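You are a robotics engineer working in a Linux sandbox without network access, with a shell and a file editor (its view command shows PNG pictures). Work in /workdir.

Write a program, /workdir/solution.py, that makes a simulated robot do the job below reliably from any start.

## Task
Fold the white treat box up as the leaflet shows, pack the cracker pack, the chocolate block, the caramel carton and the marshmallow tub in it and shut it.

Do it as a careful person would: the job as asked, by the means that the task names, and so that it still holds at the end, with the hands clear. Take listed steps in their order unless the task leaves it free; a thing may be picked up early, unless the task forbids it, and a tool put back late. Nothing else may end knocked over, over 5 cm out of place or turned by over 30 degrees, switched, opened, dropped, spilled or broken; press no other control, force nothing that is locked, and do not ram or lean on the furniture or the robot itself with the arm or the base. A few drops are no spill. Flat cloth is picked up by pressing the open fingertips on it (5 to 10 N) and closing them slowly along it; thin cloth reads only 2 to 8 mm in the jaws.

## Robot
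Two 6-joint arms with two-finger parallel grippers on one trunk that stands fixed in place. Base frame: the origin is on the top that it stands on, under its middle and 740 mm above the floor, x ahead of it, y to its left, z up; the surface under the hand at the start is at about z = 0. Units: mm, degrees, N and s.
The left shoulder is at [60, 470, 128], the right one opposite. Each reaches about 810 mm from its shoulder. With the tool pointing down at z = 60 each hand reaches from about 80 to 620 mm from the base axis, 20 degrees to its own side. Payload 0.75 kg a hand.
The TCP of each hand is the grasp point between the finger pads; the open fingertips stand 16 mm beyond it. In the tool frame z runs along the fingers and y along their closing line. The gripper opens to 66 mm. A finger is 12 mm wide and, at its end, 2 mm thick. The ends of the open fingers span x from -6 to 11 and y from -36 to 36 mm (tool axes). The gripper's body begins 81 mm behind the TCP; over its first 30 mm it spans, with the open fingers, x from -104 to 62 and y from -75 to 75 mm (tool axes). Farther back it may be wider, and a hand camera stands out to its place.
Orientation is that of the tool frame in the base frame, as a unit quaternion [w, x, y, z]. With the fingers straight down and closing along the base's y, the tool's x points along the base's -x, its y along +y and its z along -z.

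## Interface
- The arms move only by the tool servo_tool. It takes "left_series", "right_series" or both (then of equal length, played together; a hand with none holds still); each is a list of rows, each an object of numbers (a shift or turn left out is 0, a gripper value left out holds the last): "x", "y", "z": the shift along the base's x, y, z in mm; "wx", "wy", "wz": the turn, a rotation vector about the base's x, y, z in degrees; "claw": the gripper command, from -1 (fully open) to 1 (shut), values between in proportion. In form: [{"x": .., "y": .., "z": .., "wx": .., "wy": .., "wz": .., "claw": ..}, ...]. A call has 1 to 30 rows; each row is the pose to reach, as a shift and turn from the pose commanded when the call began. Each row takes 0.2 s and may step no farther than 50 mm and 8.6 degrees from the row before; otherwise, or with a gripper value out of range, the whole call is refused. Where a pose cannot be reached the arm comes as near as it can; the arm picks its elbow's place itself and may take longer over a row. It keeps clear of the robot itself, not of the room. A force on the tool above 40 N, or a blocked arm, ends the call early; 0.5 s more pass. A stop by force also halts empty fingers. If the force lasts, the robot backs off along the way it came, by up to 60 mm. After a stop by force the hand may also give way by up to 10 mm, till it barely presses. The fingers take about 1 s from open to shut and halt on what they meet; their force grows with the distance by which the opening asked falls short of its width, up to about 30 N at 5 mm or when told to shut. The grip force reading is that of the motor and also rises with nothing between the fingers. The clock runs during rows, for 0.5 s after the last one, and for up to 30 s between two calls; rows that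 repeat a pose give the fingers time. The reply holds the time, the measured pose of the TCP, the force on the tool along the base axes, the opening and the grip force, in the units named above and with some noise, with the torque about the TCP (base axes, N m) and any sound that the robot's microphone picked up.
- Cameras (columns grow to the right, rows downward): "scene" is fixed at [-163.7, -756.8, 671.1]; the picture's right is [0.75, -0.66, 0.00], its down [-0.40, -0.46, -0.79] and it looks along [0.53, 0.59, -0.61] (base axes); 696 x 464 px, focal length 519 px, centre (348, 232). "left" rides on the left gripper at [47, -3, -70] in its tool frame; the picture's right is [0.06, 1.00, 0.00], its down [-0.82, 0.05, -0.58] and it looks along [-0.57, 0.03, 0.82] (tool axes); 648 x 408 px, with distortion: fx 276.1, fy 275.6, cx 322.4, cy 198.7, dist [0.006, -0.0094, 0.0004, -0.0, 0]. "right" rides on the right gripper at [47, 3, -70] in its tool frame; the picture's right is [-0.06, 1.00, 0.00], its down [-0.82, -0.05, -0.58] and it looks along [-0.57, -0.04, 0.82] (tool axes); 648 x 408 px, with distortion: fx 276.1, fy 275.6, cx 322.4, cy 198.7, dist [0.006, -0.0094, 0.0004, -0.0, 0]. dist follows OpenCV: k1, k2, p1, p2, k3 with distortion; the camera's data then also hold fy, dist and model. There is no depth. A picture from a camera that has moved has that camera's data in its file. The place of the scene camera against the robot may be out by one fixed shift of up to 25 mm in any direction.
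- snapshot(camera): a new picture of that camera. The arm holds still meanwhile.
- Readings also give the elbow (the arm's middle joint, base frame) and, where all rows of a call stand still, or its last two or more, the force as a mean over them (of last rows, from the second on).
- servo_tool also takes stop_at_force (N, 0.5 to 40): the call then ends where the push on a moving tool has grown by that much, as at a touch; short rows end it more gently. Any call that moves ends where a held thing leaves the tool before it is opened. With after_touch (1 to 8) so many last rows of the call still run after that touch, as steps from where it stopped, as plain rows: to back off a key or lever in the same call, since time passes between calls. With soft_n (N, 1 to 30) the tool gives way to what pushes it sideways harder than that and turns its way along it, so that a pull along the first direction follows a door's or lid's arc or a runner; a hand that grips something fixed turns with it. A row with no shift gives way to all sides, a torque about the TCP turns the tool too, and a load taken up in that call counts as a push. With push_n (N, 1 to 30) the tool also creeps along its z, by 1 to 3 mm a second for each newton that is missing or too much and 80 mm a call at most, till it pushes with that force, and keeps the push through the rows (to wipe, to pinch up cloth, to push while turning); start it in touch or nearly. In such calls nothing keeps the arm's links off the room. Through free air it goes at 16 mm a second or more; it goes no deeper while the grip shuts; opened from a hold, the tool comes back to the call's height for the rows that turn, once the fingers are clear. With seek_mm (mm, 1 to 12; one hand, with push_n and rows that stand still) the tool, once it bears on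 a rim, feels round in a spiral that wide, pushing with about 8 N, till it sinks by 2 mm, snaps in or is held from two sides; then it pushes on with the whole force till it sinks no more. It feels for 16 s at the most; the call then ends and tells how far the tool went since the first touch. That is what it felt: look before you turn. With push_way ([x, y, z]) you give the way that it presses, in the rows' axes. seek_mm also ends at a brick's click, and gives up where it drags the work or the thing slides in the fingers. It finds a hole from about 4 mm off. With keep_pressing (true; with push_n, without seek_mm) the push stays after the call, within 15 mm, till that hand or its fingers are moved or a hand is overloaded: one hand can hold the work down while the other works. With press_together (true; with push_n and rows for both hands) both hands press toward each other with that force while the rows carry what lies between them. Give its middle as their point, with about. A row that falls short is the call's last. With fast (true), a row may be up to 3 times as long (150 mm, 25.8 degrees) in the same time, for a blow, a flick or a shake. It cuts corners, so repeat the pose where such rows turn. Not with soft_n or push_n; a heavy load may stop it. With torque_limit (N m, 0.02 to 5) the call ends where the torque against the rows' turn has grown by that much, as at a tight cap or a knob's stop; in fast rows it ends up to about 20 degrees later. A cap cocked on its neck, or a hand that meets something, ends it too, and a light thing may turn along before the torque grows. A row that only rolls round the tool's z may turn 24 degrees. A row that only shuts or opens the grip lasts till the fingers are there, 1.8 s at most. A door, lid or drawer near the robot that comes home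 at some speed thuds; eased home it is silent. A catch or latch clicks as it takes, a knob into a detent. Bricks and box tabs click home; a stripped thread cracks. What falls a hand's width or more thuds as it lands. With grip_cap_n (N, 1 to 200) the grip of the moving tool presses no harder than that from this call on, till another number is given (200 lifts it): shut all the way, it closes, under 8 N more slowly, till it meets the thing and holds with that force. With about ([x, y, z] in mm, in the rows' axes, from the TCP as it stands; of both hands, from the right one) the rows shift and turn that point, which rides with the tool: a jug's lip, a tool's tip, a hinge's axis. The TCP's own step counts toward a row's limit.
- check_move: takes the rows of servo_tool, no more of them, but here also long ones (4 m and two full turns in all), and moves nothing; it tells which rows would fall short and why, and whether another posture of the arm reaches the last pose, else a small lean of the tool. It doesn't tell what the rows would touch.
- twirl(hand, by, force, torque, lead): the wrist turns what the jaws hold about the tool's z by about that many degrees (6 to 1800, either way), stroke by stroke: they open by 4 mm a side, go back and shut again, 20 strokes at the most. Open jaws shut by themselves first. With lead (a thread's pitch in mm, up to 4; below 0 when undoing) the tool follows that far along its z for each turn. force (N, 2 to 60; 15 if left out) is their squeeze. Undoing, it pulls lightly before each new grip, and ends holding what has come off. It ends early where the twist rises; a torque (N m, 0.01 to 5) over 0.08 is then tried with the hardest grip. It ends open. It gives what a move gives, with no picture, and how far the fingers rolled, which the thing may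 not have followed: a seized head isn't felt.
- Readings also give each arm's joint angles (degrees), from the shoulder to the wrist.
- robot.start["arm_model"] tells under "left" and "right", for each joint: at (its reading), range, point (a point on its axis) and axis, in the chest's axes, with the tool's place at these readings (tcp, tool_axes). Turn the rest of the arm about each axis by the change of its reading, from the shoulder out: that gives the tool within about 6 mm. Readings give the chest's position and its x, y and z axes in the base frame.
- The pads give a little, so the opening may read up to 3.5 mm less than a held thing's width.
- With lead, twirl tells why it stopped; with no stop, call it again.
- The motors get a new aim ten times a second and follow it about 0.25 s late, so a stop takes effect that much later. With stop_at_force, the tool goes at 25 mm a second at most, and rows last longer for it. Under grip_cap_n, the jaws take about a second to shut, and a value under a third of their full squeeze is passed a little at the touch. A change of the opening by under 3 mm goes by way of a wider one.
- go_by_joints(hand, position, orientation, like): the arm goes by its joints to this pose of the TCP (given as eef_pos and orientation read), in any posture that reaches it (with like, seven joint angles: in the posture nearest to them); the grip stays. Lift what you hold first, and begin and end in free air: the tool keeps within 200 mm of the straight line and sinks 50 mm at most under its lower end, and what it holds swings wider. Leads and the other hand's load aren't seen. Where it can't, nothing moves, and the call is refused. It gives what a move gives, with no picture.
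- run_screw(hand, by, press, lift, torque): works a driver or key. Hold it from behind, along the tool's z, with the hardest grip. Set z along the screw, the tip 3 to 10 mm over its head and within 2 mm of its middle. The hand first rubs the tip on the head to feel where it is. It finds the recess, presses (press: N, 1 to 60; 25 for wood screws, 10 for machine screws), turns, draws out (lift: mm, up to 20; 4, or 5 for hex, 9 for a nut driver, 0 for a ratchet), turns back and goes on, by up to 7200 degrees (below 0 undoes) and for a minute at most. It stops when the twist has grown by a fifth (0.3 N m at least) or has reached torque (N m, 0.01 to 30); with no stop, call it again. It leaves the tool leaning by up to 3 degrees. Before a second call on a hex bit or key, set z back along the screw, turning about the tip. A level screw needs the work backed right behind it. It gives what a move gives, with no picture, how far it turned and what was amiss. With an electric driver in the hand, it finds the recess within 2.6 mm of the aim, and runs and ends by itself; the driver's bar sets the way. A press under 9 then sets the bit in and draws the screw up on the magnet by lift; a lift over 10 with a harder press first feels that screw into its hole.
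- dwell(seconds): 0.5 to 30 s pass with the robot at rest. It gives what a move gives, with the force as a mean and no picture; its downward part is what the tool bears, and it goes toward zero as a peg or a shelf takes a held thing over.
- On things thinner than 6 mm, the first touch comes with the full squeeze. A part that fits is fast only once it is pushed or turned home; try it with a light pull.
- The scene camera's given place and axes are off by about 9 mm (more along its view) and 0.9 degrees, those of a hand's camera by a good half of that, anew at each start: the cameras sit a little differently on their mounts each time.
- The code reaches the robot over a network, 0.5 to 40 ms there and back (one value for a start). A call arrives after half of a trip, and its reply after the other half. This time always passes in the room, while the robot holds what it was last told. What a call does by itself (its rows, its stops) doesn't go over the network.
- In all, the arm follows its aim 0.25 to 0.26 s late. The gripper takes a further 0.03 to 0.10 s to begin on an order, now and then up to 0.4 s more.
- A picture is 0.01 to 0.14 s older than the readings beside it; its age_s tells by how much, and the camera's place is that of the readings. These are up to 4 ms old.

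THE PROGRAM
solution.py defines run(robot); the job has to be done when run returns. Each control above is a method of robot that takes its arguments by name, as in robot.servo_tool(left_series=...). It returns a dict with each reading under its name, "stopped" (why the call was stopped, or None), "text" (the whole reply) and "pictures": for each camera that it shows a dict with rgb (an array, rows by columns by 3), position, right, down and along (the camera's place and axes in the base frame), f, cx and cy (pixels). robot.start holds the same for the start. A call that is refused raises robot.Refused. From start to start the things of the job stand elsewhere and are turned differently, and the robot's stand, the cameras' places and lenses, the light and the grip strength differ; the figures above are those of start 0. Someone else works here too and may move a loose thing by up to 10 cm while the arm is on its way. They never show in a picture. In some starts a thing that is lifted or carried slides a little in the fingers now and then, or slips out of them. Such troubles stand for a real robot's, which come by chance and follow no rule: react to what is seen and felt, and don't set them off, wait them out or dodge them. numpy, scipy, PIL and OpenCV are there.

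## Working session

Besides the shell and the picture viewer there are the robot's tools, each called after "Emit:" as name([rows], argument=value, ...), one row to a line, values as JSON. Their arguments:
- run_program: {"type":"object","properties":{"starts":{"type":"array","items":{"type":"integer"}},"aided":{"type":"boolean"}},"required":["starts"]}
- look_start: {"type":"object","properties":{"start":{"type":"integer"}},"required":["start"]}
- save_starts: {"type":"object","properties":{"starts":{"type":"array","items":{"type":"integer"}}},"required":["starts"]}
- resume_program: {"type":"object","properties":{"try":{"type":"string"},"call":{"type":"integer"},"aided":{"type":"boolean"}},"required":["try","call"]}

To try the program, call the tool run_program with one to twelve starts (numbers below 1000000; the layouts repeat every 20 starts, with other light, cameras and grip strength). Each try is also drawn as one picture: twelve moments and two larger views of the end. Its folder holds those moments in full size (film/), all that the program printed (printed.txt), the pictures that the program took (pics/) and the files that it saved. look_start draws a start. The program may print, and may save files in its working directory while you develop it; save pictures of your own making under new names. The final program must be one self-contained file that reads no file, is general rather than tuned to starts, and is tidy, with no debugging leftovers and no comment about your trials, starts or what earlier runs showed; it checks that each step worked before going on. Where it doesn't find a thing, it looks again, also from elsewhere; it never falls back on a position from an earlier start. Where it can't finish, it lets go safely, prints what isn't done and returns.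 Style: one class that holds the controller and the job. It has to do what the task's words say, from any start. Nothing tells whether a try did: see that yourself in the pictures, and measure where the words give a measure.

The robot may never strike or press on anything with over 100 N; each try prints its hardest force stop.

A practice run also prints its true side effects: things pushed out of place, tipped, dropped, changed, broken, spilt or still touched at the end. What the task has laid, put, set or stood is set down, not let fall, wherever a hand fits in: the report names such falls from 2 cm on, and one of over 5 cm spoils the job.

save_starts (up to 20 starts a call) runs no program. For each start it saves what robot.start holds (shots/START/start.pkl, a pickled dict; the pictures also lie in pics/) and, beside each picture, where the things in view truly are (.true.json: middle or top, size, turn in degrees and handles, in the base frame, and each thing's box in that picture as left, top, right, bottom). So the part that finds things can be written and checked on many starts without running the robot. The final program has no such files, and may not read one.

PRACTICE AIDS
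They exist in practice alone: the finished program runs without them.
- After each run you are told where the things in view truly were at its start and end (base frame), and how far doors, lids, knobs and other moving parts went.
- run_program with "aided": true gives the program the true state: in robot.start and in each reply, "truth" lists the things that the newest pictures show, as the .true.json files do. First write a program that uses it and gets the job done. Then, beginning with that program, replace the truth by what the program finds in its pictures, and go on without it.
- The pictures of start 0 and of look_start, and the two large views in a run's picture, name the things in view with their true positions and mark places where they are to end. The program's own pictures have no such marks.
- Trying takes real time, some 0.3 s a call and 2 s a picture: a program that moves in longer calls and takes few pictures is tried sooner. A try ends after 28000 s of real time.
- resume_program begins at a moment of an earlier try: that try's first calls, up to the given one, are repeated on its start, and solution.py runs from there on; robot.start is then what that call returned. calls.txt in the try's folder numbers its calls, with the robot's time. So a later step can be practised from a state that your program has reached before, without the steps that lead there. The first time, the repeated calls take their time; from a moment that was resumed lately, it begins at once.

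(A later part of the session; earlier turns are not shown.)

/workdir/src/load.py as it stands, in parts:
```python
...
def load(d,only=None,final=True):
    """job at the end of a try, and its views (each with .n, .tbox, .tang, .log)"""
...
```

```bash
cd /workdir/src; cat d_treats.py; cat dbg.py; cat x3.py; cat show.py; cat load.py; cat st.py
```

```text
    # ------------------------------------------------------------------ finding the treats

    def plan(self, view, centre, radius, z, cell):
        """A square of the plane at height z as a view shows it: points, colours, free part."""
        span = np.arange(-radius, radius, cell)
        grid = np.stack(np.meshgrid(centre[0] + span, centre[1] + span, z), -1)[:, :, 0]
        pixels = self.project(view, grid)
        return (grid, self.pick(view.colour, pixels) / self.white[view.hand],
                self.pick(view.free, pixels))

    @staticmethod
    def label(name, yaw, cell):
        """The print on a treat's top, turned by yaw."""
        treat, ink = TREATS[name], np.zeros((361, 361), np.float32)
        for half, y, height in treat.lines:
            corners = np.rint(180 + 4 * np.array([(-half, y - height / 2), (half, y + height / 2)]))
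            cv2.rectangle(ink, *corners.astype(int), 1, -1)
        if name != TUB:
            frame = 2 * np.array(treat.size[:2]) - 12
            cv2.rectangle(ink, 180 - frame, 180 + frame, 1, 5)
        half = int((24 if name == TUB else norm(vec(*treat.size[:2])) / 2 - 3) / cell)
        turn = cv2.getRotationMatrix2D((180, 180), -yaw, 1 / (4 * cell))
        turn[:, 2] += half - 180
        return cv2.warpAffine(cv2.GaussianBlur(ink, (0, 0), 6), turn, (2 * half + 1,) * 2)

    def match_treat(self, view, name, centre, radius, cell=2.):
        """Best match of a treat's print and colour near a place: its score and pose."""
        treat = TREATS[name]
        grid, colour, free = self.plan(view, centre, radius + 45, treat.size[2], cell)

        def blur(image, width):
            return cv2.GaussianBlur(image, (0, 0), width / cell)

        red = colour[..., 0] + .1
        paper = cv2.morphologyEx(red, cv2.MORPH_OPEN if treat.ink > 0 else cv2.MORPH_CLOSE,
                                 cv2.getStructuringElement(cv2.MORPH_ELLIPSE, (int(11 / cell) | 1,) * 2))
        ink = blur(abs(np.log(red / paper)) * free * ((paper > .8) | (treat.ink > 0)), 1.2)
        off = np.log((blur(colour, 7) + .25) / (vec(*treat.colour) + .25))
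        likeness = blur(free / (1 + off.var(2) / .004 + off.mean(2) ** 2 / .09), 7)
        window = self.label(name, 0, cell).shape
        weight = (.55 + .45 * likeness) / np.sqrt(
            abs(cv2.blur(ink ** 2, window) - cv2.blur(ink, window) ** 2) + .025 ** 2)
        best = 0, None
        for yaw in np.arange(0, 360, 4 * cell):
            label = self.label(name, yaw, cell)
            match = cv2.matchTemplate(ink, label, cv2.TM_CCOEFF) / (label.size * label.std())
            score = np.pad(match, len(label) // 2) * weight
            if score.max() > best[0]:
                best = score.max(), vec(*grid.reshape(-1, 3)[score.argmax(), :2], yaw)
        return best

    def spot_treat(self, name, views):
        """Poses at which a treat seems to lie in these views, the likeliest first."""
        matches = sorted((self.match_treat(view, name, view.place, 330) for view in views),
                         key=lambda match: -match[0])
        poses = []
        for score, pose in matches:
            if score > .35 and all(norm((pose - other)[:2]) > 40 for other in poses):
                poses.append(pose)
        return poses[:3]

    def bare_spots(self, views):
        """Places on the table as (x, y, distance to the nearest thing that stands out from it)."""
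        total = count = 1e-5
        for view in views:
            grid, colour, free = self.plan(view, (300, 150), 400, 0, 4)
            weight = (free * (view.place[2] / norm(grid - view.place)) ** 8)[..., None]
            total, count = total + weight * colour, count + weight
        table = cv2.GaussianBlur(100 * np.log(total / count + .1) + 231, (0, 0), 2).astype(np.uint8)
        odd = cv2.absdiff(table, cv2.medianBlur(table, 41)).max(2)
        edges = cv2.morphologyEx(table, cv2.MORPH_GRADIENT, np.ones((5, 5))).max(2)
        bare = (odd < 24) & (edges < 26) & (table.max(2) > 120)
        gap = 4 * cv2.distanceTransform(bare.astype(np.uint8), cv2.DIST_L2, 5)
        return np.dstack([grid[..., :2], gap])[::3, ::3].reshape(-1, 3)

    # ------------------------------------------------------------------ moving the treats

    def merit(self, hand, tip, tool):
        """How well a hand can work in a pose near the table; below zero if it cannot."""
        if not all(self.reachable(hand, tip + z * UP, tool, 8) for z in (0, 115)):
            return -1
        stretch = max(0, 65 - self.inverse(hand, tip + 60 * UP, tool)[2])
        return 200 + min(self.room(tip, tool), 50) - 2 * stretch - 300 * (1 + tool[2, 2])

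    @staticmethod
    def grip_pose(name, pose, lean):
        """Fingertip point and tool axes for holding a treat by its long sides."""
        tool = rot(z=pose[2]) @ rot(y=lean) @ DOWN
        return placed(pose, (4 - 8 * sin(lean), 0, TREATS[name].size[2] / 4 + 1)), tool

    def choose_grip(self, name, pose):
        """Hand, turn and lean with which a treat is taken best: the left hand if it can."""
        for hand in HANDS:
            merit, turn, lean = max(
                (self.merit(hand, *self.grip_pose(name, pose + turn * UP, lean)), turn, lean)
                for turn in (np.arange(0, 360, 15) - pose[2] if name == TUB else (0, 180))
                for lean in (0, -10, 10, -20, 20))
            if merit > 0:
                return hand, turn, lean
        return None

    def inspect(self, name, pose):
        """Hovers over a treat till two looks agree on its pose; None if it is not there."""
        sure = False
        for aside, height in ((0, 110), (0, 85), (45, 110), (-25, 100), (25, 85), (0, 85)):
            grip = self.choose_grip(name, pose)
            if grip is None:
                return None
            hand, turn, lean = grip
            tip, tool = self.grip_pose(name, pose + turn * UP, lean)
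            tip = tip + height * UP
            if self.reachable(hand, tip + aside * tool[:, 0], tool, 5):
                tip = tip + aside * tool[:, 0]
            self.stand_by(OTHER[hand])
            self.travel(hand, tip, tool, over=85)
            view = self.look(hand)
            score, seen = self.match_treat(view, name, pose, 130)
            agrees = score > .3 and norm((seen - pose)[:2]) < 8
            if agrees and (sure or score > .5) and height < 110:
                return self.match_treat(view, name, seen, 6, 1.)[1]
            if score > .45:
                pose, sure = seen, True
        return None

    def guesses(self, name):
        """Where a treat was seen last, then where new surveys of the table suggest."""
        if name in self.treats:
            yield self.treats[name]
        for hand in HANDS:
            yield from self.spot_treat(name, self.survey(hand))

    def find_treat(self, name):
        for guess in self.guesses(name):
            pose = self.inspect(name, guess)
            if pose is not None:
                self.treats[name] = pose
                return pose
        raise InterruptedError(f"the {name} is not to be seen")

    def carry(self, name, grip, target, height):
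        """Takes up the treat that the hand hovers over, and sets it down at a pose."""
        hand, turn, lean = grip
        width = TREATS[name].size[1]
        tip, tool = self.grip_pose(name, self.treats[name] + turn * UP, lean)
        self.move(hand, (tip + 38 * UP, tool, OPEN), step=20)
        self.trim(hand)
        self.move(hand, (tip, tool), step=10)
        if norm(self.pose(hand)[0] - tip) > 8:
            raise InterruptedError(f"the fingers do not get down round the {name}")
        self.move(hand, (tip, tool, 0), settle=3, grip_cap_n=20)
        self.held = hand, name
        for waypoint in (tip + height * UP, tool), None:
            if not self.holding():
                raise InterruptedError(f"the {name} is not in the hand")
            if waypoint:
                self.move(hand, waypoint, step=20)
        tip, tool = self.grip_pose(name, target, lean)
        self.travel(hand, tip + height * UP, tool, 0, over=0)
        self.trim(hand)
        self.move(hand, (tip + 10 * UP, tool), step=15)
        self.let_go()

    def holding(self):
        return bool(self.held) and abs(self.opening(self.held[0]) + 3 - TREATS[self.held[1]].size[1]) < 9

    def let_go(self):
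        """Sets down what is held, eases the fingers open and lifts both hands clear."""
        if self.held:
            hand, name = self.held
            tip, tool = self.goal[hand][:2]
            self.treats[name] = vec(tip[0], tip[1], atan2(-tool[0, 1], tool[1, 1]))
            low = vec(tip[0], tip[1], self.grip_pose(name, tip, 0)[0][2] - 1)
            with suppress(InterruptedError):
                if self.holding():
                    self.move(hand, (low, tool, 0), step=5, settle=2)
            self.held = None
        for hand in HANDS:
            tip, tool = self.goal[hand][:2]
            if tip[2] < 100:
                self.move(hand, (tip, tool, min(self.opening(hand) + 11, OPEN), NO_FORCE), jaw=OPEN,
                          settle=4, slippery=True, grip_cap_n=200)
                self.move(hand, (vec(tip[0], tip[1], 100), tool), step=15, slippery=True)

    @staticmethod
    def off_work_space(points):
        """How far points lie from the ground over which the box's middle moves."""
        return norm(points[..., :2] - np.clip(points[..., :2], (200, -500), (350, 75)))

    def spare_pose(self, name, grip):
        """The nearest bare spot outside the work space or, for the right hand, in easy reach of
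        the left one."""
        hand, turn, lean = grip
        pose, spots = self.treats[name], self.spots
        gap = np.min([spots[:, 2]] + [norm((spots - other)[:, :2]) - 42
                                      for key, other in self.treats.items() if key != name], 0)
        reach = norm((spots - SHOULDER[LEFT])[:, :2])
        fit = (gap > 35) & (reach > 170) & (reach < 560) & (spots[:, 0] > 10)
        if hand == LEFT:
            fit &= (self.off_work_space(spots) > 170) & (abs(spots[:, 1] - 270) < 110)
        cost = norm((spots - pose)[:, :2]) + 30 * np.maximum(0, 55 - gap)
        for x, y, _ in spots[fit][cost[fit].argsort()]:
            merit, change = max(
                (self.merit(hand, *self.grip_pose(name, (x, y, pose[2] + turn + change), lean))
                 - abs(change) / 15, change) for change in range(-180, 180, 30))
            if merit > 170:
                return vec(x, y, pose[2] + turn + change)
        raise InterruptedError(f"there is no room to set the {name} aside")

    def find_treats(self):
        views = self.survey(LEFT)
        self.spots = self.bare_spots(views)
        for name in TREATS:
            for pose in self.spot_treat(name, views)[:1]:
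                self.treats[name] = pose
        for name in TREATS:
            self.find_treat(name)
        return True

    def set_aside(self, name):
        pose = self.find_treat(name)
        grip = self.choose_grip(name, pose)
        if self.off_work_space(pose) > 150 and pose[1] > 0:
            return True
        self.carry(name, grip, self.spare_pose(name, grip), 46)
        return False

    def pack(self, name):
        self.locate(LEFT, 0, 40, ACROSS[LEFT])
        pose = self.find_treat(name)
        x, y, _ = (pose - self.box) @ rot(z=self.box[2])
        if abs(x) < 52 and -55 < y < 48:
            return True
        grip = self.choose_grip(name, pose)
        if grip[0] == RIGHT:
            target = self.spare_pose(name, grip)
        else:
            target = max((placed(self.box, (*TREATS[name].place, self.box[2] + turn)) for turn in (0, 180)),
                         key=lambda pose: self.merit(LEFT, *self.grip_pose(name, pose, grip[2])))
        self.carry(name, grip, target, 66)
        return False

# ======================================================================= dev harness
import pickle,time,traceback
np.set_printoptions(precision=1,suppress=True,linewidth=200)
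TN={'far side':'left side','near side':'right side','far front ear':'left front ear','near front ear':'right front ear','front wall':'front wall','wall top':'wall top','inner wall':'inner wall','far back ear':'left back ear','near back ear':'right back ear','back wall':'back wall','lid':'lid','far wing':'left lid wing','near wing':'right lid wing','flap':'lid flap'}
SN=dict(zip(TN,'LS RS LFE RFE FW WT IW LBE RBE BW LID LW RW FL'.split()))
def truebox(truth):
    th={t['name']:t for t in truth}; b0=th.get('white treat box')
    if not b0: return None
    a=[(0,0)]; b=[b0['centre'][:2]]
    for k,v in {'left side':(91.5,0),'right side':(-91.5,0),'front wall':(0,96.5),'back wall':(0,-96.6)}.items():
        if 'white treat box '+k in th: a.append(v); b.append(th['white treat box '+k]['pivot'][:2])
    a=np.array(a,float);b=np.array(b); U=a-a.mean(0);V=b-b.mean(0); y=b0['yaw']+180
    yaw=atan2((U[:,0]*V[:,1]-U[:,1]*V[:,0]).sum()+3000*sin(y),(U*V).sum()+3000*cos(y))
    return np.r_[b.mean(0)-rot(z=yaw)[:2,:2]@a.mean(0),yaw]
class Spy:
    def __init__(s,robot):
        s.r=robot; s.start=robot.start; s.Refused=robot.Refused; s.n=0; s.log=[]; s.job=None; s.th={}; s.box=None; s.told={}; s.out=open('out.txt','w'); s.verbose=0
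        s.keep('start',robot.start)
    def say(s,*a): print(s.n,*a,file=s.out,flush=True)
    def ang(s,n): return s.th.get('white treat box '+TN[n],{'now':0})['now']
    def tell(s):
        new={SN[n]:s.ang(n) for n in TN if abs(s.ang(n)-s.told.get(SN[n],0))>2}; s.told.update(new)
        return ' '.join('%s=%.0f'%kv for kv in new.items())
    def keep(s,tag,r):
        d={k:v for k,v in r.items() if k!='text'}; d['tag']=tag; d['n']=s.n
        d['pictures']={c:{k:v for k,v in p.items() if k!='rgb'} for c,p in r.get('pictures',{}).items()}
        for t in r.get('truth',[]): s.th[t['name']]=t
        b=truebox(r.get('truth',[]))
        if b is not None: s.box=b
        d['tbox']=s.box; d['tang']={n:s.ang(n) for n in TN}; s.log.append(d); return r
    def before(s):
        j=s.job; s.log[-1]['state']=pickle.dumps(({k:v for k,v in vars(j).items() if k not in('robot','reading','rim','card_map','sightings')and(k!='spots' or s.n<260)},s.n,s.th,s.box)); s.n+=1
    def servo_tool(s,**k):
        s.before(); r=s.keep('move',s.r.servo_tool(**k))
        if r['stopped'] or r.get('heard'): s.say('!',(r['stopped'] or '')[:88].replace('the force on the tool passed its limit','').replace('(the readi',''),r.get('heard') or '',s.tell())
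        return r
    def snapshot(s,**k): s.before(); return s.keep('snap',s.r.snapshot(**k))
    def dwell(s,**k): s.before(); return s.keep('dwell',s.r.dwell(**k))
class Dev(TreatBoxJob):
    def __init__(s,robot,state=None):
        spy=Spy(robot); spy.job=s
        if state:
            d,spy.n,spy.th,spy.box=pickle.loads(bytes.fromhex(state)); spy.log[0]['n']=spy.n; vars(s).update(d); s.robot=spy; s.reading=robot.start; s.rim,s.card_map=s.sample_card(); s.sightings=[]
        else: super().__init__(spy)
    def say(s,*a): s.robot.say(*a)
    def move_both(s,ways,**k):
        try: super().move_both(ways,**k)
        finally:
            if s.robot.verbose:
                b=s.robot.box if s.robot.box is not None else s.box; R=rot(z=b[2]); r=s.reading
                s.say(' '.join(''.join(' %s %s off %s F%.0f w%.1f g%.0f'%(h[0].upper(),(s.pose(h)[0]-placed(s.box,NO_FORCE))@R,(s.pose(h)[0]-s.goal[h][0])@R,norm(np.array(r[h+'_force'])),r[h+'_grip_width'],r[h+'_finger_force']) for h in ways).split()),'|',s.robot.tell())
    def calibrate_on(s,views,doubt):
        b=s.box; n=len(s.sightings); r=super().calibrate_on(views,doubt)
        s.shift=wrap(s.box-s.robot.box) if s.robot.box is not None else None
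        s.say('cal',r,[sum(x.hand==h for x in s.sightings[n:]) for h in HANDS],'box',s.box,'shift',s.shift,'res %.2f'%np.median(s.adjust(s.sightings))); return r
    def fit_box(s,views,panels):
        r=s.robot; r.log[-1]['fit']=(len(views),panels,s.box.copy(),dict(s.angles))
        if globals().get('CHEAT'):
            s.box=r.box+s.shift; s.box[2]=wrap(s.box[2]); s.angles.update({n:r.ang(n) for n in TN})
        else: super().fit_box(views,panels)
        if r.box is not None:
            e=s.box-r.box-s.shift; e[2]=wrap(e[2]); bad=[SN[n]+'~%.0f/%.0f'%(s.angles[n],r.ang(n)) for n in panels if abs(s.angles[n]-r.ang(n))>4]
            s.note+=' |'+r.tell()+(' ERR%s'%e if norm(e)>5 else '')+' '.join(['']+bad)
        else: s.note+=' |'+' '.join(SN[n]+'~%.0f'%s.angles[n] for n in panels)
    def slide(s,*a):
        r=super().slide(*a); s.note+=' slide'*r; return r
    def carry(s,name,grip,target,height): s.note+=' carry %s%s>%s'%(grip[0][0],s.treats[name][:2].round(),target[:2].round()); super().carry(name,grip,target,height)
    def survey(s,h): s.note+=' survey'; return super().survey(h)
    def recover(s,t):
        s.note+=' !%d %s'%(s.robot.n,str(t)[:50])
        for _ in range(3):
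            with suppress(InterruptedError): return s.let_go()
    def play(s,upto=None):
        for k,(title,n,step,*a) in enumerate(s.steps()):
            if k<getattr(s,'k',0): continue
            s.k=k; s.note=''; n0=s.robot.n
            try: ok=s.persist(n,step,*a)
            finally: print(n0,'#',' '.join(title.split()[:1]+title.split()[2:4]),s.note,file=s.robot.out,flush=True)
            if not ok: s.say('FAILED'); return
            if upto and upto in title: return
        for h in HANDS: s.stand_by(h)
        s.say('DONE t=%.0f'%s.reading['t'])
def run(robot):
    j=Dev(robot,globals().get('STATE'))
    try: experiment(j)
    except Exception: j.say(traceback.format_exc()[-700:])
    finally: j.robot.before(); pickle.dump(j.robot.log,open('log.pkl','wb'))
CHEAT=1
def experiment(j):
    j.note=''
    for h in HANDS: j.stand_by(h); j.trim(h)
    j.box=j.robot.box.copy(); j.calibrate(9,8); j.stand_by(LEFT); h=RIGHT; tool=ACROSS[h]; r=j.robot; L=47.8
    V=dict(cur=(68,-3.5,-.5,52,20,4),push=(74,-3.5,-.5,52,20,4),cap12=(74,-3.5,-.5,52,12,4),low12=(74,-3.5,-1.5,52,12,4),low20=(74,-3.5,-1.5,52,20,4),dir12=(74,-2,-1.9,56,12,4),dir20=(74,-2,-1.9,56,20,4),dirp0=(74,-2,-1.9,56,12,0),dir15=(74,-1.3,-1.2,56,12,4))
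    res={k:'' for k in V}
    for name in ('far side','near side'):
      crease,out=(vec(*p,z) for p,z in zip(PANELS[name][1:3],(3,0)))
      def at(tilt, span, inset, press=0., opening=OPEN, z=0., pull=0.):
            turn = rot(*(tilt * np.cross(out, UP)))
            return j.at(*(crease - inset * out + turn @ out * span / 2 + z * UP), turn @ tool, opening, -press * UP - pull * out)
      j.travel(h,*at(0,66,20,z=60)[:2])
      for k,(I,a0,a1,w1,cap,P) in V.items():
        j.fit_box([],()); inset=I-L; th0=r.ang(name)
        try:
            j.move(h,*(at(-4,OPEN,61-L,z=z) for z in (25,10)),step=20,settle=3); j.trim(h)
            j.move(h,*(at(-4,OPEN,i,p,z=1.6) for i,p in ((61-L,0),(61-L,3),(inset,3),(inset-(I-68)/2,PRESS))),step=3.5); inset-=(I-68)/2
            j.move(h,*(at(a0+f*(a1-a0),OPEN,inset,PRESS,66+f*(w1-66),max(0,-OPEN*sin(a0+f*(a1-a0))-CARD),np.interp(f,(.17,.67),(0,P))) for f in np.linspace(0,1,8)),settle=0,grip_cap_n=cap)
            w=j.opening(h); g=j.reading['right_finger_force']; foot,inset=w-L,inset-(OPEN-w)/2
            j.move(h,*(at(a,w,inset,PRESS,w-8,pull=P) for a in (1,3,5,7,9)),settle=0,slippery=True)
            a=abs(np.degrees(np.arcsin(j.pose(h)[1][2,1]))); w2=j.opening(h); th=r.ang(name)
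            res[k]+=' | %.0f>%.0f w%.0f>%.0f g%.0f>%.0f seat %.1f'%(th0,th,w,w2,g,j.reading['right_finger_force'],j.chord(th,L,0)[1]-w2*sin(a))
            j.move(h,at(0,OPEN,inset,PRESS/2),slippery=True,grip_cap_n=200); j.move(h,at(0,OPEN,inset,z=3),at(0,OPEN,inset-8,z=25),step=15)
        except InterruptedError as e: res[k]+=' | stop'; j.let_go()
      j.let_go()
    for k in V: j.say(k,res[k])
# show.py TRY from to [hands] [angles...]
from load import *
exec(open('dbg.py').read().split('def truebox')[0])
d=glob.glob(f'/workdir/runs/{sys.argv[1]}*')[0]; L=pickle.load(open(d+'/log.pkl','rb')); H=[h for h in HANDS if h[0] in sys.argv[4]]; old=None
for l in L:
    if int(sys.argv[2])<=l['n']<=int(sys.argv[3]) and l['tag']!='snap':
        J=job(l); J.reading=l; b=l['tbox']+J.shift if l['tbox'] is not None else J.box; b[2]=wrap(b[2]); R=rot(z=b[2]); o=str(l['n'])
        for h in H:
            p,T=J.pose(h); o+=' %s%s off%s t%.1f F%s w%.1f g%.0f'%(h[0].upper(),((p-placed(b,NO_FORCE))@R).round(1),((p-J.goal[h][0])@R).round().astype(int),np.degrees(np.arcsin(T[2,1])),np.round(l[h+'_force']).astype(int),l[h+'_grip_width'],l[h+'_finger_force'])
        if old is None or norm(b-old)>1.5: o+=' box%s'%b.round().astype(int); old=b
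        print(' '.join(o.split()).replace('[ ','['),*['%s=%.0f'%(SN[n],a) for n,a in l['tang'].items() if SN[n] in sys.argv[5:]],'STOP'*bool(l.get('stopped')),l.get('heard') or '')
import pickle,sys,time,glob,json,os
exec(''.join(open(f).read() for f in sorted(glob.glob('/workdir/src/[a-h]_*.py'))))
np.set_printoptions(precision=1,suppress=True,linewidth=200)
def job(l):
    J=TreatBoxJob.__new__(TreatBoxJob); vars(J).update(pickle.loads(l['state'])[0]); J.rim,J.card_map=RIM; return J
RIM=TreatBoxJob.sample_card()
def load(d,only=None,final=True):
    """job at the end of a try, and its views (each with .n, .tbox, .tang, .log)"""
    L=pickle.load(open(d+'/log.pkl','rb')); J=job(L[-1]); V=[]
    files=sorted(glob.glob(d+'/pics/*.png'),key=lambda f:int(os.path.basename(f).split('_')[0])); snaps=[l for l in L if l['tag']=='snap']; files=files[len(files)-len(snaps):]; k=0
    for l in L:
        if 'left_eef_pos' in l: J.reading=l
        if l['tag']=='snap':
            (h,p),=l['pictures'].items(); f=files[k]; k+=1
            if h=='scene' or only and not only(l['n']): continue
            p=dict(p,rgb=cv2.imread(f)[...,::-1]); v=J.view(h,p); v.n=l['n']; v.tbox=l['tbox']; v.tang=l['tang']; v.log=l; v.file=f; V.append(v)
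    return J,V,L
def mont(ims,cols,sc=1,out='/workdir/tmp/a.png'):
    ims=[np.ascontiguousarray(i) for i in ims]
    while len(ims)%cols: ims.append(ims[0]*0)
    cv2.imwrite(out,cv2.resize(np.vstack([np.hstack(ims[k:k+cols]) for k in range(0,len(ims),cols)]).clip(0,255).astype('u1')[...,::-1],None,fx=sc,fy=sc,interpolation=cv2.INTER_AREA))
import sys,pickle,glob
L=pickle.load(open(glob.glob(f'/workdir/runs/{sys.argv[1]}*/log.pkl')[0],'rb'))
l=[l for l in L if l['n']==int(sys.argv[2])][-1]
open('/workdir/src/state.py','w').write('STATE=%r\n'%l['state'].hex())
```

```bash
cd /workdir; ls; ls dev; ls runs | tail -20; du -sh runs; df -h /workdir | tail -1; cat dev/ops.py
```

```text
dev
pics
runs
shots
solution.py
src
start0
tmp
angs.py
base0.py
base1.py
cal.pkl
cal1.py
cal2.py
cal3.py
cal4.py
cal5.py
cal6.py
dedup.py
dry.py
e1.py
e2.py
e3.py
e4.py
e5.py
e6.py
e7.py
e8.py
e9.py
e9a.py
geo.py
kin.py
last.sh
lay.py
lib1.py
lib2.py
mk.sh
mont.py
mosaic.npy
ops.py
outline.pkl
prof.py
r1.py
st.py
state.py
stiff.py
util.py
048_start105
048_start106
048_start107
048_start108
048_start109
048_start113
048_start114
049_start201
049_start203
049_start204
049_start208
050_start204
051_start201
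051_start203
051_start204
052_start203
053_start210
053_start211
053_start230
053_start250
1.4G	runs
/dev/vda        252G  3.0G   79G   4% /
RR=Rz(90)@DOWN; RL=Rz(-90)@DOWN; Z=A(0,0,1)
sind=lambda a:np.sin(np.radians(a)); cosd=lambda a:np.cos(np.radians(a))
e=lambda a:A(0,cosd(a),sind(a)); HL=Rx(-30)@RL; HR=Rx(30)@RR
class J(C):
    def q_(s,h,g,**k): return s.go(**{h:g},quiet=k.pop('quiet',1),**k)
    def note(s,tag): s.say(s.n,tag,s.tell(s.log[-1]),s.last.get('heard') or '')
    def hold(s,h,x,y,R,N=25):
        W=s.W; s.fix(); s.q_(h,[W(x,y,120,R,66),W(x,y,15,R)]); s.q_(h,W(x,y,6,R),step=6); s.q_(h,W(x,y,6,R,66,(0,0,-N)),quiet=0)
    def up(s,h,z=120):
        p,R=s.want[h]; s.q_(h,[(p,R,None,A(0,0,0)),(A(p[0],p[1],z),R)])
    def drag(s,h,x,y,R,goal,yaw=0):
        s.hold(h,x,y,R,12); s.T=(A(*goal,0),Rz(yaw)); s.q_(h,s.W(x,y,5,R,66,(0,0,-12)),step=10,turn=3); s.up(h); s.snap(h); s.fix()
    def crease(s,c,out,R0):
        c=A(*c,3); out=A(*out,0); ax=np.cross(out,Z)
        def at(a,w,d,F=0,cl=None,z=0,P=0):
            R=rv(ax*a); return s.W(*(c-out*d+R@out*w/2+Z*z),R@R0,cl,-Z*F-out*P)
        return at
    def ang(s,name): return s.th.get('white treat box '+name,{'now':0})['now']
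    def stroke(s,h,name,c,out,L,R0,end=176,N=18,P=4,cap=15,amax=38):
        at=s.crease(c,out,R0); s.fix(); s.q_(h,at(0,66,20,0,66,65)); s.snap(h); s.fix(); log=[]; th0=s.ang(name)
        def tell(r): log.append('%.0f w%.1f g%.0f N%.0f'%(s.ang(name),r[h+'_grip_width'],r[h+'_finger_force'],np.linalg.norm(r[h+'_force']))); return r
        def chord(th,r,d): return A(r*cosd(th)+1.5*sind(th)+d,r*sind(th)-1.5*cosd(th)-1.5)
        u0=chord(th0,L,0)[0]
        if th0<6:
            d=68-L; a0=-3
            s.q_(h,[at(-4,66,d-7,z=25),at(-4,66,d-7,z=10)]); s.trim(h)
            s.q_(h,[at(-4,66,d-7,z=1.6),at(-4,66,d-7,3,z=1.6),at(-4,66,d,3,z=1.6),at(-4,66,d,N,z=1.6)],step=3.5)
            r=tell(s.q_(h,[at(a,66,d,N,np.interp(a,[-3.5,-.5],[66,52]),z=max(0,-66*sind(a)-3),P=np.interp(a,[-3,-1.5],[0,P])) for a in np.linspace(-3.5,-.5,8)],hold=-1,grip_cap_n=20))
            w=r[h+'_grip_width']; d2=w-u0; d-=(66-w)/2
        else:
            d=d2=min(L+7,65-u0); a0=-1.5
            s.q_(h,[at(a0,66,d-6,z=50),at(a0,66,d-6,z=10)],step=20); s.trim(h)
            s.q_(h,[at(a0,66,d,z=5),at(a0,66,d),at(a0,66,d,N)],step=4)
            r=tell(s.q_(h,at(a0,d+u0,d,N,d+u0-7,P=P),jaw=4,hold=0,grip_cap_n=float(np.interp(th0,[8,30],[17,11]))))
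        hh=chord(th0,L,d2)@[-sind(a0),cosd(a0)]; path=[]; rt=min(L-10,30)
        for th in np.arange(th0+6,(end if d2>L+1 else 130)+1,4):
            v=chord(th,L,d2); t=chord(th,rt,d2); a=np.degrees(np.arctan2(v[1],v[0])-np.arcsin(min(hh/np.hypot(*v),.8)))
            if path and th>90: a=max(a,path[-1][0]+2)
            if a>amax and th-amax<30: break
            a=min(a,amax,np.degrees(np.arctan2(t[1],t[0])) if th>90 else 90)
            w=v@[cosd(a),sind(a)] if th-a<90 else (d2*sind(th)+1.5+1.5*cosd(th))/sind(th-a) if a==amax else np.hypot(*t)
            path.append((a,w,np.interp(th-a,[70,110],[8,3]),P*np.interp(th-a,[50,80],[1,0])))
        for part in np.array_split(path,3):
            if r['stopped']: break
            r=tell(s.q_(h,[at(a,w,d,N,w-sh,P=p) for a,w,sh,p in part],hold=-1,on=3,**({} if part[0][0]==path[0][0] else dict(grip_cap_n=16 if th0<6 else 12)))); a,w=part[-1][:2]
        if not r['stopped']: s.q_(h,[at(a,w,d,N/2,min(66,w+3)) for a,w,_,_ in path[::-3]]+[at(0,66,d,N/2,66)],on=2,grip_cap_n=200)
        s.q_(h,[at(0,66,d,0,66,z=3),at(0,66,d-8,z=15),at(0,66,20,z=65)],step=15); s.note(' | '.join(log)+' rest %.0f'%s.ang(name))
    def ear(s,h,sx,sy,R0):
        W=s.W; s.fix(); c=A(sx*91.5,sy*93.3,0)
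        def at(th,o=0,z=15,cl=None):
            R=rv(A(-sy*np.interp(th,[0,60,110,170],[10,20,20,5]),sx*np.interp(th,[20,100],[26,0]),0)); r=np.interp(th,[0,90,150],[44,36,38])
            o=o+np.interp(th,[0,45,90,135,175],[3.5,7,8,6,2.5]); T=c+r*A(-sx*sind(th),sy*cosd(th),0)+o*A(sx*cosd(th),sy*sind(th),0)+Z*z
            w=max(4,np.interp(th,[100,140],[104,93])-sx*T[0])
            return W(*(T+R@A(sx*w/2,0,0)),R@R0,w if cl is None else cl)
        s.q_(h,[at(0,35,90),at(0,22)])
        s.q_(h,[at(t) for t in range(0,91,10)],step=9,hold=-1); s.note('ear')
        s.q_(h,[at(t) for t in range(100,171,10)]+[at(172,cl=8)],step=9,hold=2,quiet=0)
        s.q_(h,[at(150,cl=36),at(130),at(105),at(105,z=80)]); s.note('rest')
    def front(s,h,R0):
        W=s.W; s.fix()
        def tip(T,a,F=Z*0): return W(*(T-e(a)*33),Rx(a)@R0,66,F)
        def at(f,ph,r,a,F): return tip(A(0,96.5,1.5)+47.9*e(f)+r*e(f+ph),a,F*e(f+ph+90))
        s.q_(h,[tip(A(0,208,60),-38),tip(A(0,208,14),-38)])
        s.q_(h,[tip(A(0,208,4.5),-38),tip(A(0,192,4.5),-38)]+[at(f,10,36,-38,3) for f in range(4,85,5)],step=9,hold=-1,quiet=0)
        s.q_(h,[at(60,10,36,-35,0),at(40,10,36,-35,0),tip(A(0,190,95),-30)],step=15); s.note('rest')
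    def roll(s,h,R):
        W=s.W; s.fix()
        def at(f,ph,r,F=0,D=0,w=None):
            T=A(0,96.5,1.5)+47.9*e(f)+r*e(f+ph); a=np.interp(ph,[20,80,140],[-33,-20,0]); w=w or max(6,np.interp(ph,[110,145],[108,98])-T[1])/cosd(a)
            return W(*(T+e(a)*w/2),Rx(a)@R,w,F*e(f+ph+90)-Z*D)
        s.q_(h,[at(45,-25,70),at(45,-40,35),at(48,-5,22)])
        s.q_(h,[at(f,10,22,4) for f in range(52,93,6)],hold=-1); s.note('up')
        for ps in (range(16,41,6),range(46,71,6),range(76,101,6),range(106,125,6),range(130,145,6),range(148,169,4)):
            s.q_(h,[at(91,p,np.interp(p,[20,110,160],[21,24,42]),np.interp(p,[110,140],[17,0]),np.interp(p,[30,70,120,140],[6,0,0,10])) for p in ps],hold=-1,quiet=0)
        s.q_(h,(s.want[h][0],R,0),hold=3,quiet=0); s.note('shut'); s.snap('right')
        s.q_(h,(s.want[h][0],R,30,Z*0),hold=2,quiet=0);  s.snap('right')
    def fold(s,h,name,c,o,L,R,goal,**k):
        s.say('#',name)
        for i in range(8):
            s.stroke(h,name,c,o,L,R,**k)
            if s.ang(name)>goal: return
    def lift(s,h):
        W=s.W; s.fix()
        def at(b,w,o=24,T=0): return W(*(A(-86.5,-96.6,1.5)+Rx(-b)@A(0,-120,o)),Rx(-.38*b)@RR,w,Rx(-b)@A(0,-T,T))
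        s.q_(h,[at(0,40,90),at(0,40)],step=20); s.q_(h,at(0,0),hold=2)
        s.q_(h,[at(b,0,T=3) for b in range(5,56,5)],quiet=0); s.snap('left'); s.q_(h,[at(b,0) for b in range(50,24,-5)]); s.q_(h,[at(25,40),at(25,40,80)]); s.note('rest')
    def lidpose(s,b,l,o=0,r=160,F=0,a=35):
        T=A(0,-96.6,1.5)+Rx(-b)@A(0,-47.8,0)+Rx(-b-l)@A(0,-r,-3.5-o)
        w=np.interp(b+l,[20,60,90,120],[4,50,50,4]); return s.W(*(T-e(a)*w/2),Rx(a)@DOWN,w,Rx(-b-l)@Z*F)
    def tuck(b):
        W=b.W; h='right'
        def V(T,f,N=0,F=0,o=0,s=27,w=None,a=None):
            H=A(0,-96.6,49.3); B=H+150*e(180-T)+(2.5+o)*e(270-T); n=e(270-T-f)
            v=H+182.6*e(180-T)+s*e(180-T-f)+1.5*n+o*e(270-T)-B
            w=w or np.linalg.norm(v); a=np.degrees(np.arctan2(v[2],v[1])) if a is None else a
            return W(*(B+e(a)*w/2),Rx(a)@DOWN,w,-N*n-F*e(270-T))
        b.q_(h,b.lidpose(90,63,r=90,F=3,a=45),step=15,quiet=0)
        b.q_('left',[W(0,130,50),W(0,160,150,Rx(-10)@DOWN),V(155,55,o=20,w=66,a=-5)],step=25); b.trim('left'); b.fix()
        b.q_('left',[V(155,55,w=66,a=0,F=1),V(157,60,F=2)],step=6,quiet=0)
        b.q_(h,[b.lidpose(90,63,20,r=80,a=45),W(0,-125,100,HR,66),W(0,-120,35),W(0,-104,35)],quiet=0)
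        for f in (75,90,105):
            N=np.interp(f,[60,105],[1,9]); b.go(left=V(160,f,N=N,F=2),right=W(0,-104,35,HR,66,(0,N*sind(f-20),0)),step=2,turn=3,jaw=3)
        b.snap('left')
        b.q_('left',[V(T,105,N=8,F=2) for T in (163,166,169)],step=5,quiet=0); b.snap('left')
        b.go(left=[V(170,90,F=3,w=60,a=-10),V(175,90,F=4,w=60,a=5),V(181,90,F=8,w=60,a=8)],right=W(0,-108,35,HR,66,(0,0,0)),step=4,turn=4,hold=2)
        b.go(left=V(180,90,o=100,w=60,a=0),right=W(0,-150,60))
```

```bash
cd /workdir/src; cat ../runs/053_start211/out.txt; tail -12 ../runs/053_start210/out.txt; python3 show.py 053_start210 48 106 r LS RS
```

```text
39 cal True [8, 9] box [294.7 -86.6 -13.6] shift [ 0.9 -3.4 -0.6] res 0.35
154 cur  | 0>0 w54>46 g6>0 seat -9.9 | 0>0 w60>51 g16>0 seat -10.7
154 push  | 0>13 w55>51 g8>13 seat -0.2 | 0>3 w56>48 g11>0 seat -8.2
154 cap12  | 0>1 w63>53 g11>0 seat -9.9 | 0>0 w60>50 g11>0 seat -10.7
154 low12  | 1>16 w64>63 g11>10 seat 1.0 | 0>13 w58>56 g12>10 seat -0.2
154 low20  | 1>15 w57>55 g14>15 seat 1.2 | 0>13 w53>48 g4>9 seat 0.1
154 dir12  | 2>17 w64>63 g11>10 seat 0.9 | 0>0 w61>56 g11>0 seat -11.4
154 dir20  | 3>17 w60>56 g12>11 seat 2.3 | 0>1 w60>51 g11>0 seat -10.0
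154 dirp0  | 2>17 w63>62 g12>10 seat 1.4 | 1>15 w61>61 g10>11 seat 0.0
154 dir15  | 3>17 w63>63 g14>11 seat 1.2 | 0>0 w61>53 g11>0 seat -10.7
    self.reading = self.robot.servo_tool(**series, **options)
                   ~~~~~~~~~~~~~~~~~~~~~^^^^^^^^^^^^^^^^^^^^^
  File "solution.py", line 1261, in servo_tool
    s.before(); r=s.keep('move',s.r.servo_tool(**k))
                                ~~~~~~~~~~~~~~^^^^^
           ~~~~~~~~~~~~^^
Refused: row 1 steps farther than a row can; nothing moved

48 R[112.2 0.3 9.2] off[1 0 -2] t4.3 F[2 3 -1] w65.9 g0 box[222 -58 0] LS=0 RS=0  
49 R[107. -3.7 2.1] off[6 -4 0] t3.4 F[6 6 20] w65.6 g0 LS=0 RS=0  
50 R[107.8 -4.1 2.7] off[6 -4 0] t0.4 F[11 9 16] w62.4 g15 LS=3 RS=0  
51 R[109.5 -3.9 7.2] off[4 -5 -1] t-8.9 F[9 8 16] w53.2 g0 box[217 -58 -1] LS=1 RS=0  
52 R[116.4 -3.7 3.3] off[6 -5 0] t-0.5 F[-1 -6 6] w65.6 g0 box[214 -59 0] LS=1 RS=0  
53 R[116.6 -0.4 22.7] off[-2 -2 -5] t0.0 F[-2 -3 -6] w65.9 g0 LS=1 RS=0  
54 R[112.1 -0.8 11.4] off[1 -1 1] t3.7 F[1 2 0] w65.9 g0 LS=1 RS=0  
55 R[107.8 -2.5 2.3] off[7 -2 0] t3.7 F[-2 -5 19] w65.9 g0 LS=1 RS=0  
56 R[108.4 -3.1 2.5] off[6 -4 0] t0.6 F[12 9 16] w60.8 g10 box[212 -59 -1] LS=3 RS=0  
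57 R[107.9 -3.1 7.7] off[5 -4 0] t-8.6 F[10 9 17] w60.2 g11 LS=15 RS=0  
58 R[111.1 -2.4 3. ] off[4 -3 0] t-0.2 F[0 -4 10] w65.9 g0 box[211 -59 -1] LS=0 RS=0  
59 R[113.9 -0.8 24.1] off[-1 -2 -4] t0.0 F[1 0 -3] w65.9 g0 LS=0 RS=0  
60 R[110.4 -0.7 9.4] off[-1 -1 -1] t4.3 F[1 0 0] w65.9 g0 LS=0 RS=0  
61 R[106.8 -1.8 2.1] off[5 -2 0] t3.5 F[-3 -6 16] w65.9 g0 LS=0 RS=0  
62 R[108.6 -2.3 2. ] off[6 -3 0] t1.4 F[12 11 15] w61.0 g10 box[209 -59 -1] LS=2 RS=0  
63 R[107.8 -1.7 7.7] off[5 -3 0] t-9.0 F[8 9 16] w60.5 g11 LS=15 RS=0  
64 R[110.9 -1.6 3.1] off[4 -3 0] t-0.2 F[-4 -8 7] w65.6 g0 LS=0 RS=0  
65 R[113.5 0.8 23.8] off[-1 -1 -4] t-0.1 F[0 -2 -4] w65.9 g0 LS=0 RS=0  
66 R[111.5 1.9 10.7] off[0 2 0] t3.8 F[3 4 -1] w65.9 g0 LS=0 RS=0  
67 R[106.5 -3. 2.5] off[4 -3 0] t3.8 F[4 4 19] w65.9 g0 box[206 -60 -1] LS=0 RS=0  
68 R[111.7 -2.9 2. ] off[5 -4 0] t1.8 F[5 3 13] w54.5 g6 box[202 -60 -2] LS=2 RS=0  
69 R[114.3 -3.2 6.5] off[5 -5 -1] t-8.6 F[10 10 14] w48.1 g4 box[199 -61 -2] LS=12 RS=0  
70 R[123.9 -2.9 3.1] off[4 -5 0] t-0.1 F[-1 -4 7] w65.9 g0 box[195 -62 -1] LS=0 RS=0  
71 R[127. -0.3 23.4] off[-1 -3 -5] t0.2 F[4 6 -4] w65.9 g0 LS=0 RS=0  
72 R[110.7 -1.7 11.1] off[-1 -2 0] t4.2 F[-1 2 -1] w65.9 g0 LS=0 RS=0  
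73 R[106.9 -2.8 2.3] off[6 -3 0] t3.5 F[3 2 19] w65.9 g0 LS=0 RS=0  
74 R[106.6 -2.8 1.8] off[5 -3 0] t1.8 F[4 0 14] w65.1 g11 LS=1 RS=0  
75 R[105.7 -2.6 7.8] off[5 -3 0] t-8.5 F[8 8 16] w64.5 g10 LS=15 RS=0  
76 R[106.9 -2.2 3. ] off[5 -2 0] t-0.3 F[2 -1 9] w65.6 g0 LS=0 RS=0  
77 R[109.3 -0.5 23.4] off[-2 0 -5] t-0.0 F[1 2 -3] w65.9 g0 LS=0 RS=0  
78 R[111.3 -0.1 8.7] off[0 0 -2] t4.0 F[-2 -2 -1] w65.9 g0 LS=0 RS=0  
79 R[107.2 -2. 2.1] off[6 -2 0] t3.5 F[-1 -5 14] w65.9 g0 LS=0 RS=0  
80 R[110.5 -3. 2. ] off[4 -3 0] t1.9 F[4 0 11] w57.5 g4 box[188 -62 -1] LS=2 RS=0  
81 R[112.1 -3.2 6.8] off[4 -4 -1] t-8.7 F[7 7 15] w52.7 g9 box[186 -63 -1] LS=13 RS=0  
82 R[118.7 -2.6 2.9] off[3 -3 0] t0.0 F[0 -1 7] w65.9 g0 box[183 -63 -1] LS=0 RS=0  
83 R[122.8 0.3 25.6] off[-1 0 -2] t0.0 F[0 -1 -4] w65.9 g0 LS=0 RS=0  
84 R[110.8 0.1 12.7] off[0 0 2] t4.0 F[0 -3 0] w65.9 g0 LS=0 RS=0  
85 R[107.4 -1.4 2.1] off[6 -1 0] t3.4 F[0 -3 17] w65.9 g0 LS=0 RS=0  
86 R[107. -1.5 1.7] off[5 -2 0] t1.5 F[4 5 13] w64.5 g10 LS=1 RS=0  
87 R[106.1 -1.3 7.9] off[5 -2 0] t-9.0 F[6 9 14] w63.7 g10 LS=15 RS=0  
88 R[107.4 -1.1 3.2] off[5 -2 0] t-0.3 F[1 -1 7] w65.6 g0 LS=1 RS=0  
89 R[111.6 -0.1 24.7] off[-1 -1 -3] t0.1 F[-2 -4 -4] w65.9 g0 box[181 -63 -1] LS=1 RS=0  
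90 R[112.1 0.2 10.5] off[1 0 0] t3.7 F[-3 -5 -1] w65.9 g0 LS=1 RS=0  
91 R[106.8 -1.6 2.3] off[6 -2 0] t3.7 F[3 0 17] w65.9 g0 LS=1 RS=0  
92 R[106.4 -2.3 2. ] off[4 -3 0] t1.2 F[6 4 13] w65.1 g10 LS=2 RS=0  
93 R[105.7 -2.3 7.5] off[3 -3 -1] t-8.2 F[8 9 16] w64.5 g10 LS=15 RS=0  
94 R[106.6 -2. 2.6] off[3 -2 0] t0.0 F[-2 -8 7] w65.6 g0 LS=1 RS=0  
95 R[112.3 -0.5 26.2] off[-2 -1 -2] t0.1 F[-3 -4 -3] w65.9 g0 box[177 -64 -1] LS=1 RS=0  
96 R[112.5 -0.2 26.6] off[-1 0 -1] t0.2 F[-2 -3 -3] w65.9 g0 LS=1 RS=0  
97 R[112.5 -0.6 97.1] off[-1 -1 -3] t0.3 F[1 2 -3] w65.9 g0 LS=1 RS=0  
98 R[-100.6 3. 65.5] off[0 2 3] t0.2 F[0 4 3] w65.9 g0 LS=1 RS=0  
99 R[-106.9 1.3 38.4] off[4 1 28] t-2.3 F[0 2 5] w65.9 g0 LS=1 RS=0  
100 R[-107.1 1.2 37.8] off[-3 1 36] t-2.4 F[1 2 4] w65.9 g0 LS=1 RS=0  
101 R[-102.1 -0.9 34.1] off[2 -1 31] t0.6 F[0 1 -1] w52.1 g0 LS=1 RS=0  
102 R[-100.8 -1.4 37.6] off[3 -1 30] t9.9 F[-2 -11 0] w44.6 g0 LS=1 RS=0  
103 R[-114.6 2.7 36.8] off[-3 3 34] t1.3 F[0 3 -2] w65.9 g0 LS=1 RS=0  
104 R[-122.4 8.5 69.7] off[-3 8 42] t1.4 F[1 2 -2] w65.9 g0 LS=1 RS=0  
105 R[-114. 8.1 55.2] off[-3 8 45] t-2.8 F[0 -6 -3] w65.9 g0 LS=1 RS=0  
```

```bash
cd /workdir/src; python3 -c "
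import pickle
L=pickle.load(open('../runs/053_start210/log.pkl','rb'))
for l in L:
    if l['n'] in (98,99): print({k:v for k,v in l.items() if k not in('state','truth','pictures','tang')})
"; sed -n 97,102p ../runs/053_start210/calls.txt | cut -c1-400; for t in 230 250; do python3 show.py 053_start$t 40 97 r LS | awk 'NR>3' | grep -E "t-[789]" ; echo; done;  python3 show.py 053_start210 40 97 r LS | grep -E "t-[789]"
```

```text
{'stopped': None, 't': 245.2, 'left_eef_pos': [253.8, 327.5, 235.2], 'left_orientation': [0.004, 0.714, 0.7, 0.01], 'left_force': [-0.3, 0.2, -0.8], 'left_torque': [-0.01, -0.04, -0.02], 'left_grip_width': 65.9, 'left_finger_force': 0.1, 'left_joint angles': [37.2, -22.8, 0.0, 111.4, -1.1, 90.9, -54.0], 'left_elbow': [10.9, 507.1, 427.9], 'right_eef_pos': [78.5, -57.7, 80.7], 'right_orientation': [0.009, -0.685, 0.729, -0.009], 'right_force': [-0.1, 3.8, 2.8], 'right_torque': [-0.18, -0.07, 0.06], 'right_grip_width': 65.9, 'right_finger_force': 0.1, 'right_joint angles': [88.1, 15.6, 0.0, 98.1, -1.6, 66.4, 2.4], 'right_elbow': [64.1, -332.1, 401.0], "right joints allow a turn about the tool's z of": [170.0, -40.0], 'chest position': [-0.1, -0.0, 128.0], 'chest axes': [[1.0, 0.0, 0.0], [0.0, 1.0, 0.0], [0.0, 0.0, 1.0]], 'tag': 'move', 'n': 98, 'tbox': array([178.60032124, -64.58000258,  -0.9203353 ]), 'fit': (0, (), array([180.93413715, -63.02013017,  -1.00656941]), {'floor': 0.0, 'front wall': 0.3, 'wall top': -0.1, 'inner wall': -0.1, 'back wall': -0.0, 'lid': 0.0, 'flap': 0.0, 'far side': 0.9, 'far front ear': 0.6, 'far back ear': 0.6, 'far wing': 0.0, 'near side': 0.2, 'near front ear': -0.0, 'near back ear': 0.2, 'near wing': 0.0})}
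{'stopped': None, 't': 246.2, 'left_eef_pos': [253.8, 327.4, 235.2], 'left_orientation': [0.004, 0.714, 0.7, 0.01], 'left_force': [-0.1, 0.0, -0.4], 'left_torque': [-0.05, 0.02, 0.02], 'left_grip_width': 65.9, 'left_finger_force': 0.1, 'left_joint angles': [37.2, -22.8, 0.0, 111.4, -1.1, 90.9, -54.0], 'left_elbow': [10.9, 507.1, 427.9], 'right_eef_pos': [71.2, -58.8, 53.7], 'right_orientation': [0.022, -0.683, 0.73, -0.026], 'right_force': [0.5, 2.5, 4.9], 'right_torque': [-0.36, 0.09, -0.01], 'right_grip_width': 65.9, 'right_finger_force': 0.2, 'right_joint angles': [90.3, 17.9, 0.0, 100.4, -4.4, 62.3, 6.1], 'right_elbow': [58.9, -321.0, 394.9], 'right hand out of reach, approached as far as the arm can': "row 2 (row 2: the arm would meet the robot's body; short by 13.0 mm and 1.0 degrees)", "right joints allow a turn about the tool's z of": [0.0, -30.0], 'chest position': [-0.1, -0.0, 128.0], 'chest axes': [[1.0, 0.0, 0.0], [0.0, 1.0, 0.0], [0.0, 0.0, 1.0]], 'tag': 'move', 'n': 99, 'tbox': array([178.60032124, -64.58000258,  -0.9203353 ])}
97 242.1 s servo_tool
98 245.2 s servo_tool
99 246.2 s servo_tool
100 246.9 s servo_tool
101 249.5 s servo_tool
102 251.1 s servo_tool
45 R[112. -1. 6.7] off[4 -2 -1] t-9.0 F[9 10 14] w46.9 g0 box[225 -58 0] LS=0  
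51 R[113.4 -3.1 6.4] off[6 -4 -1] t-8.7 F[11 9 16] w49.6 g10 box[215 -60 0] LS=12  
57 R[108.1 -2.9 7.3] off[6 -4 0] t-8.7 F[9 9 16] w60.2 g10 LS=15  
63 R[107.5 -3.1 7.6] off[5 -4 0] t-8.9 F[10 9 16] w61.2 g10 LS=15  
69 R[113.2 -2.3 6.6] off[6 -4 -1] t-8.6 F[9 9 15] w50.3 g8 box[199 -61 -2] LS=13  
75 R[107. -2.3 7.5] off[5 -3 0] t-8.8 F[7 6 15] w62.6 g10 box[193 -62 -2] LS=15  
81 R[110.1 -1.7 6.8] off[4 -3 -1] t-8.7 F[8 9 16] w55.8 g14 LS=15  
87 R[105.9 -1.8 7.3] off[2 -2 -1] t-8.5 F[5 8 14] w64.3 g10 LS=15  
93 R[105.7 -2.3 7.6] off[4 -3 -1] t-8.6 F[9 10 15] w64.3 g11 LS=16  

45 R[112.4 -1.1 6.8] off[5 -2 -1] t-8.7 F[10 9 16] w52.4 g14 box[225 -58 -1] LS=13  
51 R[112.3 -3.4 6.9] off[6 -4 -1] t-8.8 F[10 8 16] w52.8 g14 box[216 -59 -1] LS=14  
57 R[107.9 -3.1 7.4] off[5 -3 0] t-8.9 F[8 6 16] w60.8 g10 LS=15  
63 R[108.7 -3.2 7.2] off[5 -4 0] t-8.7 F[10 10 15] w58.5 g10 LS=14  
69 R[113.5 -1.8 6.6] off[7 -3 -1] t-8.9 F[10 9 14] w50.5 g10 box[200 -60 -2] LS=13  
75 R[106.2 -2.9 7.6] off[4 -3 0] t-8.8 F[7 4 15] w63.8 g9 LS=15  
81 R[111.5 -2.6 6.6] off[5 -3 -1] t-8.8 F[9 9 16] w54.0 g10 box[187 -61 -2] LS=15  
87 R[106.1 -1.5 7.2] off[3 -2 -1] t-8.6 F[6 8 17] w64.6 g10 LS=16  
93 R[105.7 -3.3 7.5] off[3 -4 -1] t-8.3 F[9 9 14] w64.6 g10 LS=15  

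45 R[114.6 -2. 6.7] off[5 -3 0] t-8.7 F[9 7 18] w47.8 g7 box[224 -58 0] LS=12  
51 R[109.5 -3.9 7.2] off[4 -5 -1] t-8.9 F[9 8 16] w53.2 g0 box[217 -58 -1] LS=1  
57 R[107.9 -3.1 7.7] off[5 -4 0] t-8.6 F[10 9 17] w60.2 g11 LS=15  
63 R[107.8 -1.7 7.7] off[5 -3 0] t-9.0 F[8 9 16] w60.5 g11 LS=15  
69 R[114.3 -3.2 6.5] off[5 -5 -1] t-8.6 F[10 10 14] w48.1 g4 box[199 -61 -2] LS=12  
75 R[105.7 -2.6 7.8] off[5 -3 0] t-8.5 F[8 8 16] w64.5 g10 LS=15  
81 R[112.1 -3.2 6.8] off[4 -4 -1] t-8.7 F[7 7 15] w52.7 g9 box[186 -63 -1] LS=13  
87 R[106.1 -1.3 7.9] off[5 -2 0] t-9.0 F[6 9 14] w63.7 g10 LS=15  
93 R[105.7 -2.3 7.5] off[3 -3 -1] t-8.2 F[8 9 16] w64.5 g10 LS=15  
```

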